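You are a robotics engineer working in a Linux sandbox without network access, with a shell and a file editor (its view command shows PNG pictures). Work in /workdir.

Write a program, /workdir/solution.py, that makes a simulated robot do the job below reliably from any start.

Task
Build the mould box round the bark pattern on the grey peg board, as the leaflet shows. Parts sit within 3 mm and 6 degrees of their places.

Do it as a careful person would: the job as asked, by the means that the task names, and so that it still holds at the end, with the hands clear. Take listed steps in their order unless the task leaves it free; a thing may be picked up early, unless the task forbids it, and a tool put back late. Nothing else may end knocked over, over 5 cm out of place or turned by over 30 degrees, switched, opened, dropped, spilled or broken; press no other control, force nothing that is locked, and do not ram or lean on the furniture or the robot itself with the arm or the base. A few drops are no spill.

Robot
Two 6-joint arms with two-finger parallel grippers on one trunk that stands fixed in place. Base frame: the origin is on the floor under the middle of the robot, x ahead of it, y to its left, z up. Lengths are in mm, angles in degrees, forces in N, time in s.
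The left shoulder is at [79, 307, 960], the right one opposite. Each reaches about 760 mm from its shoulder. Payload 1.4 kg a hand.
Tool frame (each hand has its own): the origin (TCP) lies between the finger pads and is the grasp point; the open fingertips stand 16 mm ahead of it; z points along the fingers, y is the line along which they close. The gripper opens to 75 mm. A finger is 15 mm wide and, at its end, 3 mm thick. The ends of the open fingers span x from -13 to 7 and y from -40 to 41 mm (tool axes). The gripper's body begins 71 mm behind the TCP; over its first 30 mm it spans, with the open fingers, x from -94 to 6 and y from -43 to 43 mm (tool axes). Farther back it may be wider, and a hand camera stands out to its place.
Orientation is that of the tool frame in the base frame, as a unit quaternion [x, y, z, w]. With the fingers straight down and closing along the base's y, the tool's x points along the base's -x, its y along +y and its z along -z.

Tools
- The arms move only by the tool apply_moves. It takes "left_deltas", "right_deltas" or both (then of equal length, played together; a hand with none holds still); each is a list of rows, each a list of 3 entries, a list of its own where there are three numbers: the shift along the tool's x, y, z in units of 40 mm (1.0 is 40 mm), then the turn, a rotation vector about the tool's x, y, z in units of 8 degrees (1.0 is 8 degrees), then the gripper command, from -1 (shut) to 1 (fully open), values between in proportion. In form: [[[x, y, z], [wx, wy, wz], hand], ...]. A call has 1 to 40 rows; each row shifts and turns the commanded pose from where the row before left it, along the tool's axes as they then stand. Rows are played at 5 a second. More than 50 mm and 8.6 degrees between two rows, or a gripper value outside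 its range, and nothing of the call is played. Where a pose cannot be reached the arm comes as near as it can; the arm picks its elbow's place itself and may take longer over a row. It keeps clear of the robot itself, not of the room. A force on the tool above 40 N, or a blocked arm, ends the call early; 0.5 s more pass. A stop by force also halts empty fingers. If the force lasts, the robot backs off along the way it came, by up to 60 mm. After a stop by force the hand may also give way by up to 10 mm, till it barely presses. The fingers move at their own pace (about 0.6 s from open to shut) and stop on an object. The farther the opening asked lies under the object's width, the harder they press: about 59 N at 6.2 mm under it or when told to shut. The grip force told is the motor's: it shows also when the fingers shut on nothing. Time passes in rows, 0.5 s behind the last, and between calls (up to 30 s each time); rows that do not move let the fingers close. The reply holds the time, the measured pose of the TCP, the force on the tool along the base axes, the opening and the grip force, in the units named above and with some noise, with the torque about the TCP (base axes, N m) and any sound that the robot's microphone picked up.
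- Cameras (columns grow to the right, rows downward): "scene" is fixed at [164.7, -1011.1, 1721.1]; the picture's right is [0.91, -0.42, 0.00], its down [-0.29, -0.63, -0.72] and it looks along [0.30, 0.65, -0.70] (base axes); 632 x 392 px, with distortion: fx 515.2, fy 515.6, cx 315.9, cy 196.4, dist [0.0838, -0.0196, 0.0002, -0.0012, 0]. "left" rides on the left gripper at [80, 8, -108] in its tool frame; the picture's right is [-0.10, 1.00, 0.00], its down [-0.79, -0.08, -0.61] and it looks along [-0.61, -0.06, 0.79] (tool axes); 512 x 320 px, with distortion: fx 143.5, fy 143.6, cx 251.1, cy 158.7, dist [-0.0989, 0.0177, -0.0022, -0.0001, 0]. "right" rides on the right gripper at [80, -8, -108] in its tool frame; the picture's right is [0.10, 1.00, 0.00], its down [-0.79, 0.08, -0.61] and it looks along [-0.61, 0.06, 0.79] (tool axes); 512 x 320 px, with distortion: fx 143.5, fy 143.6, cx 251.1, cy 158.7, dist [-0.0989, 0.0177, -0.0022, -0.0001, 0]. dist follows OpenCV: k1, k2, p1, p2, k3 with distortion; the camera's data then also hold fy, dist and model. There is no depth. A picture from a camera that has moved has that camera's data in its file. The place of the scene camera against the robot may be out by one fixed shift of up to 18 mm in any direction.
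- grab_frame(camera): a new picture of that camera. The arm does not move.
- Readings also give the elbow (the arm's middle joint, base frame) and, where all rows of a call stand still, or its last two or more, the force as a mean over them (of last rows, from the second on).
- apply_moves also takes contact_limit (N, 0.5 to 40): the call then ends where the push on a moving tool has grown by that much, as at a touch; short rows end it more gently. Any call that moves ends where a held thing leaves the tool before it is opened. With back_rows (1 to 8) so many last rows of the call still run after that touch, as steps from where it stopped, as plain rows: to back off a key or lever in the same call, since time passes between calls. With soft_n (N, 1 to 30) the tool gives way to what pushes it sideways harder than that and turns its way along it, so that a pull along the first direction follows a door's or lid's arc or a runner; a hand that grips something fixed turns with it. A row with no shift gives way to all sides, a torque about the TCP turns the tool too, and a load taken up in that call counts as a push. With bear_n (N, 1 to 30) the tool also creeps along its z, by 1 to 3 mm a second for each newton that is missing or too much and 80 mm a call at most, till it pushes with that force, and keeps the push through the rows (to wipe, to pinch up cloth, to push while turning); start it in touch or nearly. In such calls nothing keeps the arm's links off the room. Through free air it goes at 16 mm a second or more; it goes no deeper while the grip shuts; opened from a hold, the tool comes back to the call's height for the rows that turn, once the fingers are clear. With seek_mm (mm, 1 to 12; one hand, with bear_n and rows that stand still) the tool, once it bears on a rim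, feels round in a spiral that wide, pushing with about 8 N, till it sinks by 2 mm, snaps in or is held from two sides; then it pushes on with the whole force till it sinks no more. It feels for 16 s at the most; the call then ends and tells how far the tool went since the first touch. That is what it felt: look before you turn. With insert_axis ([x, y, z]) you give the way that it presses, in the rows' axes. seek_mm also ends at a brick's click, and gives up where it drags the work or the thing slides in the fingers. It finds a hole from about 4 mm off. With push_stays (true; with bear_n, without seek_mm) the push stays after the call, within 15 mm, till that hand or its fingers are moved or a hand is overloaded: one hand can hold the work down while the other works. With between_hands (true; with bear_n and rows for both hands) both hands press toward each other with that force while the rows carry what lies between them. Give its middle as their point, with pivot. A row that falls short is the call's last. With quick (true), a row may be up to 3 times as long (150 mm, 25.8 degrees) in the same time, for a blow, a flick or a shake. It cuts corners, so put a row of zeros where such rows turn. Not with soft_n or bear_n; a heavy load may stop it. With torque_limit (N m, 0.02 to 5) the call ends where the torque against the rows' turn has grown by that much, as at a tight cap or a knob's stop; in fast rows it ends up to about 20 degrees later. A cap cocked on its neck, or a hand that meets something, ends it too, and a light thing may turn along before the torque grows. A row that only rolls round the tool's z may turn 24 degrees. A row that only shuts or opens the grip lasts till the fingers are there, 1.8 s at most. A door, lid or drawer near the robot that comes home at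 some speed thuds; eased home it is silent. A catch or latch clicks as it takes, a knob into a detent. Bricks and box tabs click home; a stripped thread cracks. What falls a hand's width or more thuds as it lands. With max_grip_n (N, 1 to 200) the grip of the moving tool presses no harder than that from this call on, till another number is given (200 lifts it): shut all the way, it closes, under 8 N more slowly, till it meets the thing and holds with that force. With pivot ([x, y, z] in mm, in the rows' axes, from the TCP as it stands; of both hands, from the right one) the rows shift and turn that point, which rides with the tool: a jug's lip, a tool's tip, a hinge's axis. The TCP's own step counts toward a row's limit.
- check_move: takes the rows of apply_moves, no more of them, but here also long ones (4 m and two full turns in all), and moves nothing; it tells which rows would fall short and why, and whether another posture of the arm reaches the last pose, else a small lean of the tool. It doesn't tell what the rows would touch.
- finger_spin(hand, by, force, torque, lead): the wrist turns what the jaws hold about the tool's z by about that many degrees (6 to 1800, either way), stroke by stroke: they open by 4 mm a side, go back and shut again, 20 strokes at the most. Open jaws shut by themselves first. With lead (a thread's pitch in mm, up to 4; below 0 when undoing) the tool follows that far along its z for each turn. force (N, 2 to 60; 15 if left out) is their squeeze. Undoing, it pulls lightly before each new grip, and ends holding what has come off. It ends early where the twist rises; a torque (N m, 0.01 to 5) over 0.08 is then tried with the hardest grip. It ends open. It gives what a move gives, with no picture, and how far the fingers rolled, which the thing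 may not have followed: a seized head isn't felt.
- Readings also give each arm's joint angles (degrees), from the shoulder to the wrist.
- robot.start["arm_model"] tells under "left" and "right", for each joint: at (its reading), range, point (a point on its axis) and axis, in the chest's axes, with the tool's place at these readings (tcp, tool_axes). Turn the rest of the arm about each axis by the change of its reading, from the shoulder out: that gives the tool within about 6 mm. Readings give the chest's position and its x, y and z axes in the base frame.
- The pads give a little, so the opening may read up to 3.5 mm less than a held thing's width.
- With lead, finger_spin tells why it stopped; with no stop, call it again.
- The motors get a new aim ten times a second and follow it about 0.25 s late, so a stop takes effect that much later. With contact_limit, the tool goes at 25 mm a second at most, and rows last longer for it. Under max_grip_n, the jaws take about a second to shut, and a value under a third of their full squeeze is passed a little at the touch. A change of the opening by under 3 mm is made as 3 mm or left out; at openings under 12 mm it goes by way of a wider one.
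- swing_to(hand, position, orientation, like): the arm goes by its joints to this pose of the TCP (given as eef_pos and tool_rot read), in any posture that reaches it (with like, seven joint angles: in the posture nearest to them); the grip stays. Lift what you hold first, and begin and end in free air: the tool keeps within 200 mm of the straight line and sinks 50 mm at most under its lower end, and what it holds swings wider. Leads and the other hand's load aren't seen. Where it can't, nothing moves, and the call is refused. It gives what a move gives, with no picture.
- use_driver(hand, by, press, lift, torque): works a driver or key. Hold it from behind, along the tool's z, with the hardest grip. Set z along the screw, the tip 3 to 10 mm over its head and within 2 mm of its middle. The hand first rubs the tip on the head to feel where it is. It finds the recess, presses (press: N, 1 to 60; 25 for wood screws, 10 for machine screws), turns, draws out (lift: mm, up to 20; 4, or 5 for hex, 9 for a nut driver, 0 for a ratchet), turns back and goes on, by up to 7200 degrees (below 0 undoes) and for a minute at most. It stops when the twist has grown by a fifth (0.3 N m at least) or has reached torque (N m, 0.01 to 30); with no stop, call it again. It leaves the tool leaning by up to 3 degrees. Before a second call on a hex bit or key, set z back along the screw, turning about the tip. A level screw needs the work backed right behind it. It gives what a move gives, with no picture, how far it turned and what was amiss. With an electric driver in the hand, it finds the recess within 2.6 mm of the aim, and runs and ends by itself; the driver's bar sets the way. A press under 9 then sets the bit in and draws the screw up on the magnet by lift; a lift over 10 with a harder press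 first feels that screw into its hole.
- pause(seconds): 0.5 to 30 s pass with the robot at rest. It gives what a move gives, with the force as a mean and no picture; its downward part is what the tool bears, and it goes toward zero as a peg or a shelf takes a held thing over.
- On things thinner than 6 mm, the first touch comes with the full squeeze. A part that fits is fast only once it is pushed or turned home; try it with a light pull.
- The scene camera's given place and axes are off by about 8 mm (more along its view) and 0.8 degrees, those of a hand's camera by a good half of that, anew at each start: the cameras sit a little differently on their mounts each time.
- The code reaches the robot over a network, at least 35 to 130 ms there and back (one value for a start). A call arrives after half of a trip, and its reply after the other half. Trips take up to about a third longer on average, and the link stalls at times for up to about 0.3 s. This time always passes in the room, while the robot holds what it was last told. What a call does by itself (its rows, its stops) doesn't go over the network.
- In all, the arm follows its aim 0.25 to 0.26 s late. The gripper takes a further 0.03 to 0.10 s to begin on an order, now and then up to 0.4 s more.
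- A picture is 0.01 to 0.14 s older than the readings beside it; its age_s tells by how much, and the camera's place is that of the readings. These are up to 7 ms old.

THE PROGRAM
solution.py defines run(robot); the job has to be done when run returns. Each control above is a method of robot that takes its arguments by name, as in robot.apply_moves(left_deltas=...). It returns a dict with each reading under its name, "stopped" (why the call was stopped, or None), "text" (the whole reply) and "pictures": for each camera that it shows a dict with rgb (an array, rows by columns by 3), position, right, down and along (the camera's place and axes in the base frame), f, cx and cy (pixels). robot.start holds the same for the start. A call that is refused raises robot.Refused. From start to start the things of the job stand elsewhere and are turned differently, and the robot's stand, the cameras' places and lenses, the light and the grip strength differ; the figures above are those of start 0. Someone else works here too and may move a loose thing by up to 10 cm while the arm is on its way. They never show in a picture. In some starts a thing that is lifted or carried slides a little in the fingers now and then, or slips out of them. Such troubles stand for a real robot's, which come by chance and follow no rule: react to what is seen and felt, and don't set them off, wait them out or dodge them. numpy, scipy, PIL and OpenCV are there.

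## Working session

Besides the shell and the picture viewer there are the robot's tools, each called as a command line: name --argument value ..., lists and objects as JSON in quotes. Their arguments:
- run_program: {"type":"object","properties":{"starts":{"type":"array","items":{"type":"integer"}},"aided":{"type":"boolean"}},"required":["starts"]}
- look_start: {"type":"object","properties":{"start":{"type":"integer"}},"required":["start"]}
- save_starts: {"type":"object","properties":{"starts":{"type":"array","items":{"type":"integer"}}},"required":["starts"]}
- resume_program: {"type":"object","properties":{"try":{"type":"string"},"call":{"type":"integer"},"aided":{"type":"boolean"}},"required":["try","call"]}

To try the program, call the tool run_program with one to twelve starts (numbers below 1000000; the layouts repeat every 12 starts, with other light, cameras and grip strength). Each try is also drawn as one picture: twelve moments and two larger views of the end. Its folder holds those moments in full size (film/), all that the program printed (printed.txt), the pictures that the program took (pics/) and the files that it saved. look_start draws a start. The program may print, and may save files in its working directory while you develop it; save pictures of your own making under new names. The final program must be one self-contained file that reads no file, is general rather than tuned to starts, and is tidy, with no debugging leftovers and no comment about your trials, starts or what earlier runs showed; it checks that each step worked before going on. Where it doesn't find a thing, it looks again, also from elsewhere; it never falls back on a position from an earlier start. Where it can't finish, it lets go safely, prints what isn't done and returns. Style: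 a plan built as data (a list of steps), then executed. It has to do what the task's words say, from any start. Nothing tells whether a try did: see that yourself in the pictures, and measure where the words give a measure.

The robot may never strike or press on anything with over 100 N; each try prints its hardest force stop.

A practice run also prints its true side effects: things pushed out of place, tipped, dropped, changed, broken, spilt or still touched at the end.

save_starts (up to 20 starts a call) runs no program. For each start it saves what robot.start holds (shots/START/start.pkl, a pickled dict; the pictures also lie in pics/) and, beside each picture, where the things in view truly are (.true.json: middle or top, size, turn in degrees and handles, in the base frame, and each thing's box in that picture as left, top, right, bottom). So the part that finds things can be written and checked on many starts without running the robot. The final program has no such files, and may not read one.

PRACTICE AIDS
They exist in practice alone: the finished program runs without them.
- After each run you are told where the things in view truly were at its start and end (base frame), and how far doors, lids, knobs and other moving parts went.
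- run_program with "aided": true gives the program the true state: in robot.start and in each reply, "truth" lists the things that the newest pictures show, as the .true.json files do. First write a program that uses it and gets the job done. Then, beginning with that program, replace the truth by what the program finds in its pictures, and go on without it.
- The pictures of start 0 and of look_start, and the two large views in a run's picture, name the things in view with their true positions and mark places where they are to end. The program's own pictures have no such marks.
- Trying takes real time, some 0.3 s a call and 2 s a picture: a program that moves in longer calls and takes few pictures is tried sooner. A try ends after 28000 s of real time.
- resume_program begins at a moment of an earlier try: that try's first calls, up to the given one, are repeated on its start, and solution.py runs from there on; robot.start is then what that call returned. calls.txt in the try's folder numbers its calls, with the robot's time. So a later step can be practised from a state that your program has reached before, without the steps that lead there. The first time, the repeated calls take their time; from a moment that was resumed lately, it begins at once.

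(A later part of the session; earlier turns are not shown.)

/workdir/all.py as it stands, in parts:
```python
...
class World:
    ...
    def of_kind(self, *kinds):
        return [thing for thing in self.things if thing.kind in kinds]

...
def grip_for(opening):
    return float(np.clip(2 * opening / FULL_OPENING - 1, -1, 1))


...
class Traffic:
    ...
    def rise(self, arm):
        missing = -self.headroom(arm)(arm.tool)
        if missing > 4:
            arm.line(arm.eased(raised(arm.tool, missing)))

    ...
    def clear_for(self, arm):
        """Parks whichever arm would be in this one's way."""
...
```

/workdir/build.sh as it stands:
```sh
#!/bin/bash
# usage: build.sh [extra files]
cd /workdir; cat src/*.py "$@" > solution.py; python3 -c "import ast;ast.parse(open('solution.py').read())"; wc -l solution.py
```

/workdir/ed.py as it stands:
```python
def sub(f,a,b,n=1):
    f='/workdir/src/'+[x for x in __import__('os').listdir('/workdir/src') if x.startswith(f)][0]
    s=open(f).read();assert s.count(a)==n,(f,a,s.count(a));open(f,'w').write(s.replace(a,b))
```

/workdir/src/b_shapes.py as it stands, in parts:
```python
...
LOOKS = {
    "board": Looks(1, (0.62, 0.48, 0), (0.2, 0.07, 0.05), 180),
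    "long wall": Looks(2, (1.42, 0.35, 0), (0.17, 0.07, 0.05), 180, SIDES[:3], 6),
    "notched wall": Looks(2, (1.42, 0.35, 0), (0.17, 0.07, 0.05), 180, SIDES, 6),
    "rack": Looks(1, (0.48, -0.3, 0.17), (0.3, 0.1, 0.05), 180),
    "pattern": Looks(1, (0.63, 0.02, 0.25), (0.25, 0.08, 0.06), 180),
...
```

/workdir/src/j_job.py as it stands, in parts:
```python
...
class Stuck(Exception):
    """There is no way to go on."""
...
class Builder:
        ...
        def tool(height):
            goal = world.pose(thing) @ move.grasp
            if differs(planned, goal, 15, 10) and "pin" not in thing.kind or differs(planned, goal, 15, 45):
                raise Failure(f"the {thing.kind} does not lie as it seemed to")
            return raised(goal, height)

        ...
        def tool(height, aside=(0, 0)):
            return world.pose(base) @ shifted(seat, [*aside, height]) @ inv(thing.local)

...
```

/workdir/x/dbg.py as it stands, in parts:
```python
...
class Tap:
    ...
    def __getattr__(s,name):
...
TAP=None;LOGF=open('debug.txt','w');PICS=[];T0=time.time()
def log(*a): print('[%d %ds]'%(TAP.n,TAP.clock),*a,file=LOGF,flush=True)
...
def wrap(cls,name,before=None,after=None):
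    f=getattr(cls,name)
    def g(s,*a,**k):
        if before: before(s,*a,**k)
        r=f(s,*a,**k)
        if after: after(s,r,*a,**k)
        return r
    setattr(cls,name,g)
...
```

View /workdir/runs/025_start66/film.png

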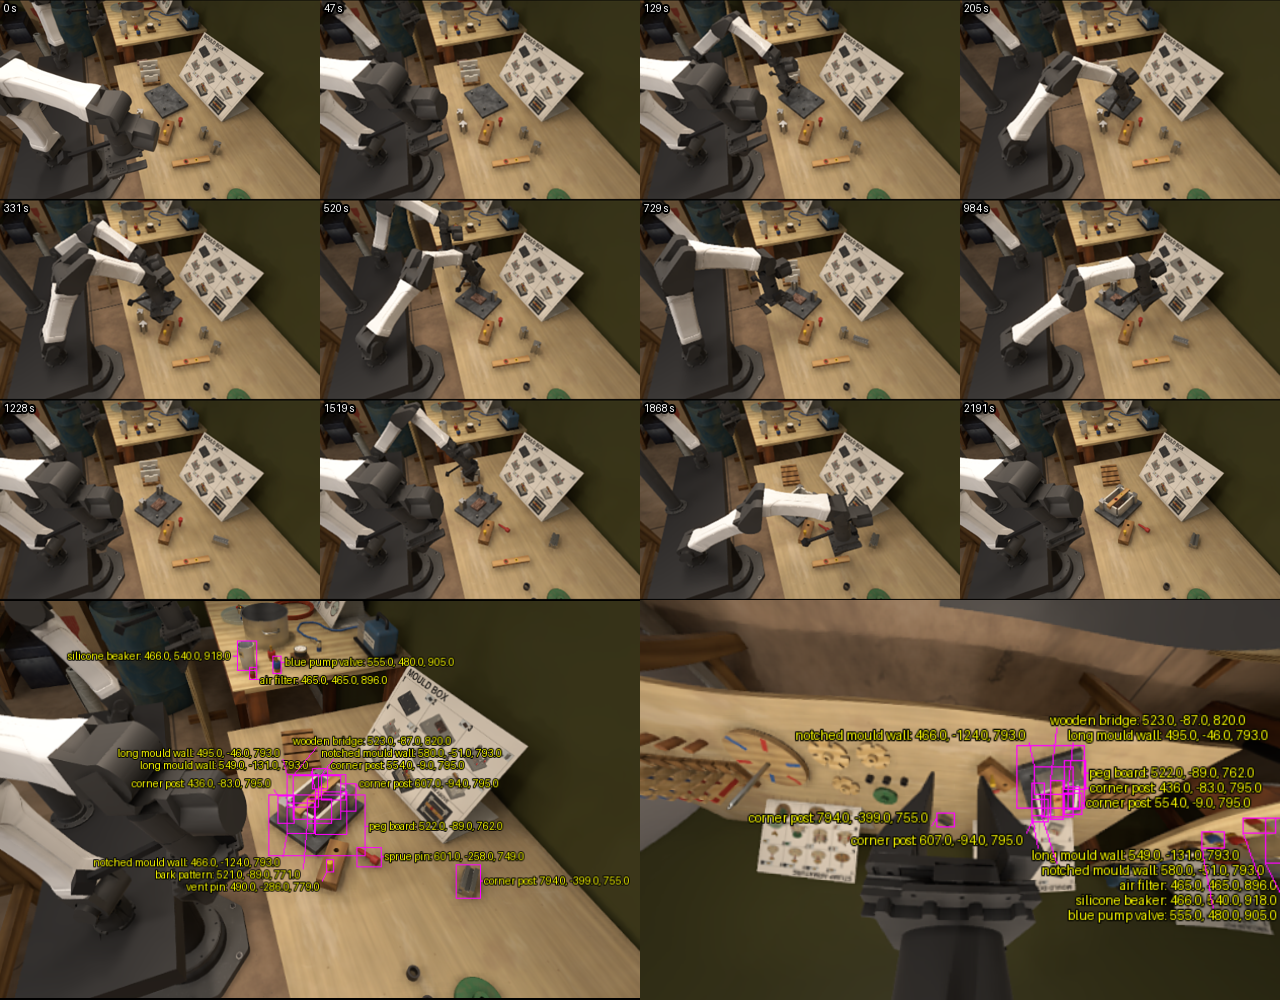

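```bash
cd /workdir; tail -3 /tmp/mem.log; grep -n "PICK\|PRINT\|ADOPT\|truth\|SEATED\|!!\|BERTH\|SLID\|ONWARD" runs/025_start66/debug.txt | cut -c1-190; grep -n "BERTH\|SLID" runs/024_start66/debug.txt | cut -c1-200
```

```text
08:01:05 332 2
08:01:35 332 2
08:02:05 328 1
15:[62 660s] ADOPT longW1 [546.5 170.7 746.4] yaw -9 tilt 1
16:[62 660s] ADOPT longW2 [561.6 270.5 746.3] yaw -9 tilt 0
17:[62 660s] ADOPT notchedW3 [539.5 123.2 746.9] yaw -9 tilt 1
18:[62 660s] ADOPT notchedW4 [554.5 221.6 745.6] yaw -9 tilt 1
19:[62 660s] ADOPT rack5 [550.5 196.9 738.8] yaw 82 tilt 0
20:[62 660s] ADOPT pin block7 [ 509.2 -260.6  738.4] yaw 55 tilt 0
21:[62 660s] ADOPT bridge8 [ 563.  -430.   738.7] yaw -8 tilt 0
22:[62 660s] ADOPT post9 [ 672.4 -327.1  738.7] yaw -97 tilt 0
23:[62 660s] ADOPT sprue13 [ 589.1 -238.6  738.1] yaw 30 tilt 0
25:[62 660s] ADOPT vent14 [ 492.5 -284.7  741.7] yaw 164 tilt 1
43:[122 763s] ADOPT pattern6 [ 803.  -202.8  752.3] yaw -76 tilt 1
44:[122 763s]       truth {'centre': [534.0, -47.0, 771.0], 'yaw': -56.0, 'tilt': 0} est centre [ 803.  -202.9  759. ]
50:[122 763s] ADOPT post10 [616.1 -76.1 759.2] yaw 122 tilt 1
51:[122 763s]       truth {'centre': [613.0, -78.0, 795.0], 'yaw': 123.0, 'tilt': 0} est centre [615.8 -76.  792.2]
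52:[122 763s] ADOPT post11 [ 757.6 -403.9  752.9] yaw 39 tilt 90
53:[122 763s]       truth {'centre': [730.0, -383.0, 755.0], 'yaw': -172.0, 'tilt': 90} est centre [ 732.8 -382.2  753.1]
54:[122 763s] ADOPT post12 [ 777.  -243.9  747.3] yaw -79 tilt 86
55:[122 763s]       truth {'centre': [670.0, -329.0, 773.0], 'yaw': -98.0, 'tilt': 0} est centre [ 766.9 -212.6  749.4]
56:[122 763s] BERTH [533.8 -44.6 737.5] yaw -57 tilt 0 -> [533.8 -44.6 737.5] yaw -57 tilt 0
57:[122 763s] PRINT Setback: no hand can take the pattern as it seems to lie.
62:[136 814s] ADOPT pattern6 [534.  -44.9 760.9] yaw -56 tilt 1
63:[136 814s]       truth {'centre': [534.0, -47.0, 771.0], 'yaw': -56.0, 'tilt': 0} est centre [533.9 -45.  767.6]
64:[136 814s]   SEATED pattern6 [ 0.3 -0.2  1.4  0.5  0.4  0.7]
65:[136 814s]   SEATED post10 [-0.6 -1.  -0.  -0.6  0.5 -1. ]
66:[136 814s] PICK post9 right [ 671.8 -327.5  738.2] yaw -98 tilt 0 pitch 35>35 tcp [ 0.  0. 36.] cost 2.9 -> [453.8 -13.4 759.7] yaw -57 tilt 0 seat
109:[289 989s] ADOPT post12 [532.6  43.2 759.2] yaw -145 tilt 1
110:[289 989s]       truth {'centre': [532.0, 37.0, 795.0], 'yaw': -145.0, 'tilt': 0} est centre [532.4  42.9 792.2]
111:[289 989s] PICK post9 right [448.9 -19.4 760.5] yaw -63 tilt 1 pitch 15>15 tcp [ 0.  0. 36.] cost 2.1 -> [ 529.9 -132.6  759.8] yaw 35 tilt 0 seat
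120:[309 1041s] PRINT Setback: the board is not where it was.
136:[371 1128s] ADOPT board0 [522.3 -86.3 738.2] yaw 32 tilt 0
137:[371 1128s]       truth {'centre': [522.0, -89.0, 762.0], 'yaw': 32.0, 'tilt': 0} est centre [522.3 -86.2 762. ]
158:[431 1211s] ADOPT post12 [436.4 -80.8 760.8] yaw -58 tilt 0
159:[431 1211s]       truth {'centre': [436.0, -83.0, 795.0], 'yaw': -58.0, 'tilt': 0} est centre [436.3 -80.8 793.8]
160:[431 1211s]   SEATED post12 [-0.3  0.3  1.   0.1 -0.  -0.2]
161:[431 1211s] ONWARD 0.9805128317284602 [ 489.7 -165.8  759.9] yaw 32 tilt 0 True
169:[461 1261s] BERTH [522.3 -86.2 738. ] yaw 32 tilt 0 -> [522.3 -86.2 738. ] yaw 32 tilt 0
170:[461 1261s]   SEATED post9 [-1.  -0.9  1.3 -0.2  0.8 -1.9]
171:[461 1261s] PICK post11 right [ 758.6 -403.1  752.6] yaw -2 tilt 89 pitch 49>49 tcp [31.4 -6.5 44.3] cost 10.0 -> [ 698.6 -403.1  752.6] yaw -2 tilt 89 stage
174:[472 1300s]    !! stopped in row 7 (right hand): the held thing left the tool; the commanded pose is now the measured one []
175:[472 1300s] PRINT Setback: the right arm stopped in row 7 (right hand): the held thing left the tool; the commanded pose is now the measured one.
176:[473 1301s] PICK post11 right [ 758.6 -403.1  752.7] yaw -5 tilt 89 pitch 49>49 tcp [31.4 -9.2 42.2] cost 10.1 -> [ 698.6 -403.1  752.7] yaw -5 tilt 89 stage
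178:[478 1325s] PRINT Setback: the post does not lie as it seemed to.
179:[478 1325s] PICK post11 right [ 734.7 -402.7  752.7] yaw 2 tilt 89 pitch 49>-40 tcp [ 3.9 -0.  37.6] cost 19.3 -> [420.   60.  738.2] yaw 150 tilt 0 stage
190:[508 1378s] PICK post11 right [420.9  60.9 738.4] yaw 150 tilt 1 pitch 29>30 tcp [ 0.   3.  38.2] cost 3.0 -> [608.2 -90.9 760.1] yaw 122 tilt 0 seat
196:[524 1403s]    !! stopped in row 5 (right hand): the held thing left the tool; the commanded pose is now the measured one []
197:[524 1403s] PRINT Setback: the right arm stopped in row 5 (right hand): the held thing left the tool; the commanded pose is now the measured one.
206:[541 1428s] ADOPT post11 [432.8  70.4 738.5] yaw 156 tilt 0
207:[541 1428s]       truth {'centre': [433.0, 67.0, 773.0], 'yaw': 156.0, 'tilt': 0} est centre [432.7  70.5 771.5]
208:[541 1428s] PICK post11 right [432.8  70.4 738.5] yaw 156 tilt 0 pitch 30>30 tcp [ 0.   3.  38.2] cost 3.0 -> [608.1 -90.9 760.2] yaw 122 tilt 0 seat
221:[584 1492s]   SEATED post11 [ 0.  -0.6  0.9 -0.1 -0.2 -1. ]
222:[584 1492s] PICK notchedW3 left [539.7 123.1 745.3] yaw -9 tilt 0 pitch 35>35 tcp [ 0.  0. 34.] cost 3.7 -> [ 463.1 -123.4  760.8] yaw -58 tilt 0 seat
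236:[638 1559s]   SEATED notchedW3 [2.  0.9 0.8 0.1 0.4 0.3]
237:[638 1559s] PICK notchedW4 left [554.3 222.7 745.6] yaw -9 tilt 1 pitch 45>45 tcp [ 0.  0. 50.] cost 6.2 -> [581.4 -48.2 760.4] yaw -58 tilt 0 seat
259:[697 1636s] ADOPT sprue13 [ 586.2 -226.   743.7] yaw 103 tilt 84
260:[697 1636s]       truth {'centre': [601.0, -258.0, 749.0], 'yaw': 32.0, 'tilt': 82} est centre [ 602.6 -255.6  747.1]
261:[697 1636s]   SEATED notchedW4 [ 0.2  0.4  1.6 -0.4  3.1 -0.8]
262:[697 1636s] PICK longW2 left [561.4 272.2 746. ] yaw -9 tilt 1 pitch 20>20 tcp [ 0.  0. 47.] cost 11.1 -> [440.   60.  738.6] yaw 0 tilt 0 stage
273:[728 1683s] PICK longW2 right [442.8  57.7 739.5] yaw -0 tilt 0 pitch 20>20 tcp [ 0.  0. 31.] cost 2.0 -> [ 549.  -128.1  760.6] yaw 32 tilt 0 seat
287:[775 1748s]   SEATED longW2 [ 0.3 -0.6  0.7 -0.3  0.   0.1]
288:[775 1748s] PICK longW1 left [547.  172.8 745.2] yaw -9 tilt 0 pitch 20>20 tcp [ 0.  0. 47.] cost 11.3 -> [440.   60.  738.6] yaw 0 tilt 0 stage
299:[810 1796s] PICK longW1 right [440.2  58.  739.2] yaw -0 tilt 0 pitch 20>20 tcp [ 0.  0. 31.] cost 2.0 -> [495.6 -43.8 760.3] yaw 32 tilt 0 seat
313:[856 1857s]   SEATED longW1 [ 0.5  0.1  1.2 -0.1  0.   0.1]
314:[856 1857s] PICK bridge8 right [ 563.  -429.6  739.2] yaw -8 tilt 0 pitch 15>15 tcp [-2.6  0.  20.7] cost 1.9 -> [522.4 -86.2 808.3] yaw 32 tilt 0 seat
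331:[903 1913s] PRINT Setback: the bridge has slid in the fingers.
332:[904 1915s] ONWARD 0.8471321652033226 [522.4 -85.7 808.2] yaw 32 tilt 0 True
344:[955 1972s] PRINT Setback: the bridge has slid in the fingers.
345:[956 1974s] ONWARD 0.9702233083434503 [522.3 -85.8 808.3] yaw 32 tilt 0 True
361:[1014 2037s] PRINT Setback: the bridge has slid in the fingers.
362:[1015 2040s] ONWARD 1.151240334476108 [522.7 -85.8 808.3] yaw 32 tilt 0 True
370:[1042 2074s] PRINT Setback: the bridge has slid in the fingers.
371:[1043 2076s] ONWARD 1.4243504291327462 [522.6 -85.9 808.2] yaw 32 tilt 0 True
378:[1068 2107s] PICK bridge8 right [526.  -85.1 809.6] yaw 33 tilt 0 pitch 20>20 tcp [-3.4  0.  20.4] cost 1.9 -> [522.4 -86.3 808. ] yaw 32 tilt 0 seat
390:[1111 2160s]   SEATED bridge8 [2.1 0.1 1.3 0.4 0.1 0.1]
391:[1111 2160s] PRINT Setback: no hand can take the sprue pin as it seems to lie.
396:[1125 2184s] ADOPT sprue13 [ 585.9 -225.9  743.6] yaw 114 tilt 84
397:[1125 2184s]       truth {'centre': [601.0, -258.0, 749.0], 'yaw': 32.0, 'tilt': 82} est centre [ 602.1 -255.6  747.1]
398:[1125 2184s] PRINT Stopping: no hand has a way to go on.
399:[1127 2191s] PRINT Not done: put the sprue pin in the red hole; put the vent pin in the yellow hole; check the box from three sides.
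30:[62 75s] BERTH [577.1 -46.5 737.6] yaw -77 tilt 0 -> [535.1 -46.5 737.6] yaw -57 tilt 0
129:[182 251s]   SLID [468.2 332.8 739.8] yaw 9 tilt 0 [([538.0, 347.0, 749.0], -8.0, 0)]
```

```bash
cd /workdir && for f in runs/*/debug.txt; do awk -v f=$(dirname $f | xargs basename) '/PICK/{k=$4;c=$1;n++} /!! stopped.*left the tool/{print f, "pick#"n, k, c, $1, $6,$7}' $f; done | tail -20; sed -n '66,82p;111,121p;161,180p' runs/025_start66/debug.txt | cut -c1-170
```

```text
014_start15 pick#1 pattern9 [48 [58 row 6
014_start17 pick#1 pattern9 [48 [58 row 7
014_start17 pick#6 post4 [178 [197 row 5
022_start42 pick#8 post11 [320 [339 row 5
022_start45 pick#1 pattern6 [62 [80 row 9
024_start66 pick#7 post12 [376 [399 row 5
024_start70 pick#5 post12 [215 [237 row 5
024_start70 pick#8 post12 [346 [364 row 5
025_start66 pick#3 post11 [461 [472 row 7
025_start66 pick#6 post11 [508 [524 row 5
[136 814s] PICK post9 right [ 671.8 -327.5  738.2] yaw -98 tilt 0 pitch 35>35 tcp [ 0.  0. 36.] cost 2.9 -> [453.8 -13.4 759.7] yaw -57 tilt 0 seat
[140 827s]   pic 31 r board0:0.77 post9:0.61 *post12:0.29   
[143 830s]   pic 32 r post9:0.68 *post12:0.18   
[153 841s]   settled [ 0.4  0.7 -0.1] rot [-0.4 -0.5  0.3] 
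[154 842s]   hold 29.6 [ 0.1 -0.4  0.3  0.4  0.7 -0.1]
[157 845s]   pic 33 r board0:0.64 *sprue13:0.67 post9:0.67  inhand [ 0.6 -0.2  1.3  0.2  2.5 -0.2] err [ 1.8 -0.4 -0.7] tilt 4/2
[162 855s]   watch (array([489. , 169.8, 863.8]), '232')
[165 856s]   pic 34 r board0:0.81,0.70 post9:0.76,0.64  inhand [-0.8 -0.2  1.4  0.5  2.7 -0.2] err [-0.3  0.6  1.4] tilt 2/1
[169 861s]   pic 36 r board0:0.74,0.69 post9:0.81,0.65/s3  inhand [-0.8 -0.1  1.6  0.4  4.4 -0.3] err [-0.3  1.4  0.6] tilt 2/2
[176 869s]   settled [-0.5  0.1 -2.4] rot [-0.3  0.1  0.1] 
[177 871s]   pressed [-0.4 -0.7  0.9] lag [ 0.4  0.5 -0.1 -1.7  0.4  0.2] F [-3.2, -3.1, 1.6] open 29.6
[178 873s]   pressed [-0.4 -0.2 15.8] lag [-0.2  2.9  0.  -3.2 -0.5  0.1] F [-10.0, -5.6, 11.1] open 29.6
[181 874s]   pic 38 r board0:0.74,0.70 post9:0.82,0.56  inhand [-0.6 -0.1  1.2  0.5  5.2 -0.4] err [-0.5  0.4  0.1] tilt 0/4
[186 878s]   pic 40 r board0:0.65,0.66 post9:0.80,0.60  inhand [-0.7 -0.   1.3  0.5  5.3 -0.5] err [-0.3  1.3  0.8] tilt 0/4
[190 883s]   settled [0.2 0.1 1.5] rot [-0.  -0.4 -0.1] 
[191 885s]   pressed [ 4.6  3.2 12.2] lag [-0.2  1.5  0.4 -0.7  0.3  0.2] F [-3.3, -1.0, 6.5] open 29.6
[194 886s]   pic 42 r board0:0.69,0.69 post9:0.83,0.53  inhand [-1.   0.   1.4  0.5  5.4 -0.5] err [0.5 2.5 0.8] tilt 2/6
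[289 989s] PICK post9 right [448.9 -19.4 760.5] yaw -63 tilt 1 pitch 15>15 tcp [ 0.  0. 36.] cost 2.1 -> [ 529.9 -132.6  759.8] yaw 35 tilt 0 seat
[293 1016s]   pic 63 r board0:0.84 post9:0.58   
[296 1019s]   pic 64 r board0:0.84 post9:0.40   
[297 1021s]   settled [-0.4  0.2 -1. ] rot [-0.  -0.1 -0.2] 
[298 1023s]   hold 29.6 [-1.  -2.  -1.9  0.5  0.3  0.7]
[301 1026s]   pic 65 r board0:0.61/s8 *rack5:0.71 *notchedW3:0.66 *post12:0.58 post9:0.75  inhand [-1.3 -0.1 -2.3 -0.2  0.6  0.1] err [-2.3  0.9 -1.1] tilt 2/1
[304 1034s]   SWING STRAINED [ 0.  -4.5 -2.8  1.5 -2.6 -1.1]
[306 1040s]   watch (array([386. ,  -6.6, 866. ]), '256')
[309 1041s]   pic 66 r *board0:0.17,0.21 *rack5:0.26,- *post12:0.21,- *pattern6:0.13,0.16 post9:0.67,0.28/s8 *post10:-,0.21  inhand [-2.5 -0.1 -2.7  0.   9.8  0. ] err [1
[309 1041s] PRINT Setback: the board is not where it was.
[317 1059s]   pic 68 r post9:0.75  inhand [-2.8 -0.1 -2.6 -0.1 10.4 -0.1] err [ 136.9 -292.3    2.1] tilt 25/25
[431 1211s] ONWARD 0.9805128317284602 [ 489.7 -165.8  759.9] yaw 32 tilt 0 True
[437 1236s]   watch (array([527.1,  28.4, 866.3]), '244')
[440 1237s]   pic 96 r board0:0.83,0.75 post9:0.75,0.60/s3  inhand [-2.1  0.2 -0.9  0.   9.7 -0.4] err [-0.1 -1.   1.5] tilt 2/2
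[444 1242s]   pic 98 r board0:0.81,0.80 post9:0.68,0.62  inhand [-1.9  0.2 -1.  -0.1  9.3 -0.4] err [ 0.1 -0.8  1.4] tilt 1/1
[453 1252s]   settled [ 0.1 -0.2 -0.4] rot [-0.1  0.5 -0.1] 
[454 1254s]   pressed [ 0. -0.  0.] lag [-0.1  0.3  0.5 -1.   0.2  0.4] F [0.5, 1.0, 1.9] open 29.8
[455 1256s]   pressed [ 0.4 -0.2  9.8] lag [-0.1  1.5  1.1 -2.7  0.1  0.4] F [2.3, 0.7, 6.5] open 29.8
[461 1261s]   pic 100 r board0:0.82,0.78 post9:0.58,0.57   
[461 1261s] BERTH [522.3 -86.2 738. ] yaw 32 tilt 0 -> [522.3 -86.2 738. ] yaw 32 tilt 0
[461 1261s]   SEATED post9 [-1.  -0.9  1.3 -0.2  0.8 -1.9]
[461 1261s] PICK post11 right [ 758.6 -403.1  752.6] yaw -2 tilt 89 pitch 49>49 tcp [31.4 -6.5 44.3] cost 10.0 -> [ 698.6 -403.1  752.6] yaw -2 tilt 89 stage
[468 1295s]   pic 102 r post11:0.53   
[471 1297s]   pic 103 r post11:0.53   
[472 1300s]    !! stopped in row 7 (right hand): the held thing left the tool; the commanded pose is now the measured one []
[472 1300s] PRINT Setback: the right arm stopped in row 7 (right hand): the held thing left the tool; the commanded pose is now the measured one.
[473 1301s] PICK post11 right [ 758.6 -403.1  752.7] yaw -5 tilt 89 pitch 49>49 tcp [31.4 -9.2 42.2] cost 10.1 -> [ 698.6 -403.1  752.7] yaw -5 tilt 89 stage
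[478 1325s]   pic 104 r post11:0.56/s8   
[478 1325s] PRINT Setback: the post does not lie as it seemed to.
[478 1325s] PICK post11 right [ 734.7 -402.7  752.7] yaw 2 tilt 89 pitch 49>-40 tcp [ 3.9 -0.  37.6] cost 19.3 -> [420.   60.  738.2] yaw 150 tilt 0 stage
[482 1340s]   pic 105 r post11:0.59   
```

```bash
cd /workdir && awk 'NR%8==1' /tmp/mem.log | tr '\n' ';'; tail -1 runs/025_start66/debug.txt; for s in 60 61 62 63 65 67; do tail -1 runs/024_start$s/debug.txt; done; ps -eo rss,etime,args --sort=-rss | head -4 | cut -c1-150
```

```text
07:03:33 344 1;07:07:33 397 3;07:11:33 391 3;07:15:33 375 3;07:19:34 594 3;07:23:34 552 3;07:27:34 615 3;07:31:34 605 3;07:35:34 595 3;07:39:34 751 3;07:43:34 736 3;07:47:34 578 3;07:51:35 608 3;07:55:35 619 3;07:59:35 635 3;08:03:35 317 1;[1127 2191s] END real 3286 247 pics
[658 913s] END real 1336 133 pics
[602 905s] END real 1367 129 pics
[754 1071s] END real 1562 159 pics
[672 939s] END real 1368 141 pics
[683 978s] END real 1449 143 pics
[595 879s] END real 1358 125 pics
  RSS     ELAPSED COMMAND
14488    10:44:22 /process_api --firecracker-init --addr 0.0.0.0:2024 --max-ws-buffer-size 32768 --block-local-connections --log-vsock-port 5002 --con
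 4148    01:00:07 sh -c while true; do echo $(date +%T) $(free -m | awk "NR==2{print \$3}") $(ps -eo rss,comm | grep -c python); sleep 30; done
```

```bash
cd /workdir && export OMP_NUM_THREADS=1 OPENBLAS_NUM_THREADS=1 && cat > e.py <<'EOF'
from ed import sub
sub('j','''        self.traffic.clear_for(arm)
        arm.grip = grip_for(move.width + spare)
''','''        self.traffic.clear_for(arm)
        self.traffic.rise(arm)
        arm.grip = grip_for(move.width + spare)
''')
EOF
python3 e.py && cat > x/inj.py <<'EOF'


# ======== development only: lets parts fall in practice, to try the recovery
INJ=dict(plan=None,armed=None,count=Counter(),dropped=[])
GROUPS=[['post','post','notched wall','long wall','pattern'],['bridge','sprue pin','vent pin','sprue pin','vent pin']]
def _plan():
    rng=np.random.default_rng(int(np.asarray(TAP.start['pictures']['scene']['rgb']).sum())%99991);INJ['rng']=rng
    INJ['plan']=[(k,int(rng.integers(LOOKS[k].count))) for k in (g[rng.integers(len(g))] for g in GROUPS)];log('PRINT injections',INJ['plan'])
def _picked(s,r,m):
    if INJ['plan'] is None: _plan()
    k=m.thing.kind;n=sum(t.seat is not None for t in s.world.of_kind(k))
    if (k,n) in INJ['plan']: INJ['plan'].remove((k,n));INJ['armed']=(m.arm,m.width,int(INJ['rng'].integers(3,8)));INJ['dropped'].append(m.thing)
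wrap(Builder,'pick',after=_picked)
def _moves(s,**k):
    f=Tap.__getattr__(s,'apply_moves')
    if INJ['armed'] and (key:=INJ['armed'][0].hand+'_deltas') in k:
        arm,width,n=INJ['armed'];INJ['armed']=None;z=[0,0,0]
        o=dict(f(**{key:k[key][:n]+[[z,z,grip_for(width+7)]]*2+[[z,z,-1]]*2}));o['stopped']='stopped: (practice drop) the held thing left the tool'
        log('   !! injected drop',arm.tool[:3,3]);return o
    return f(**k)
Tap.apply_moves=_moves
def _done(s,r,t,seat,play):
    if INJ['plan']==[] and all(t.seat is not None for t in INJ['dropped']) and s.of_kind(INJ['dropped'][-1].kind)[0].seat is not None: raise Stuck('(practice) all drops recovered')
wrap(World,'fasten',after=_done)
EOF
./build.sh x/dbg.py x/inj.py; cat ev.sh
```

```text
2479 solution.py
#!/bin/bash
# events of a run
grep -n "PICK\|SLID\|SEATED\|PRINT\|ONWARD\|votes\|STRAIN\|REFUSED\|!!\|BERTH\|cands\|ADOPT\| truth " runs/$1*/debug.txt | awk -F'[[ ]' '$2>50 || /BERTH|PICK/' | cut -c1-${2:-175}
```

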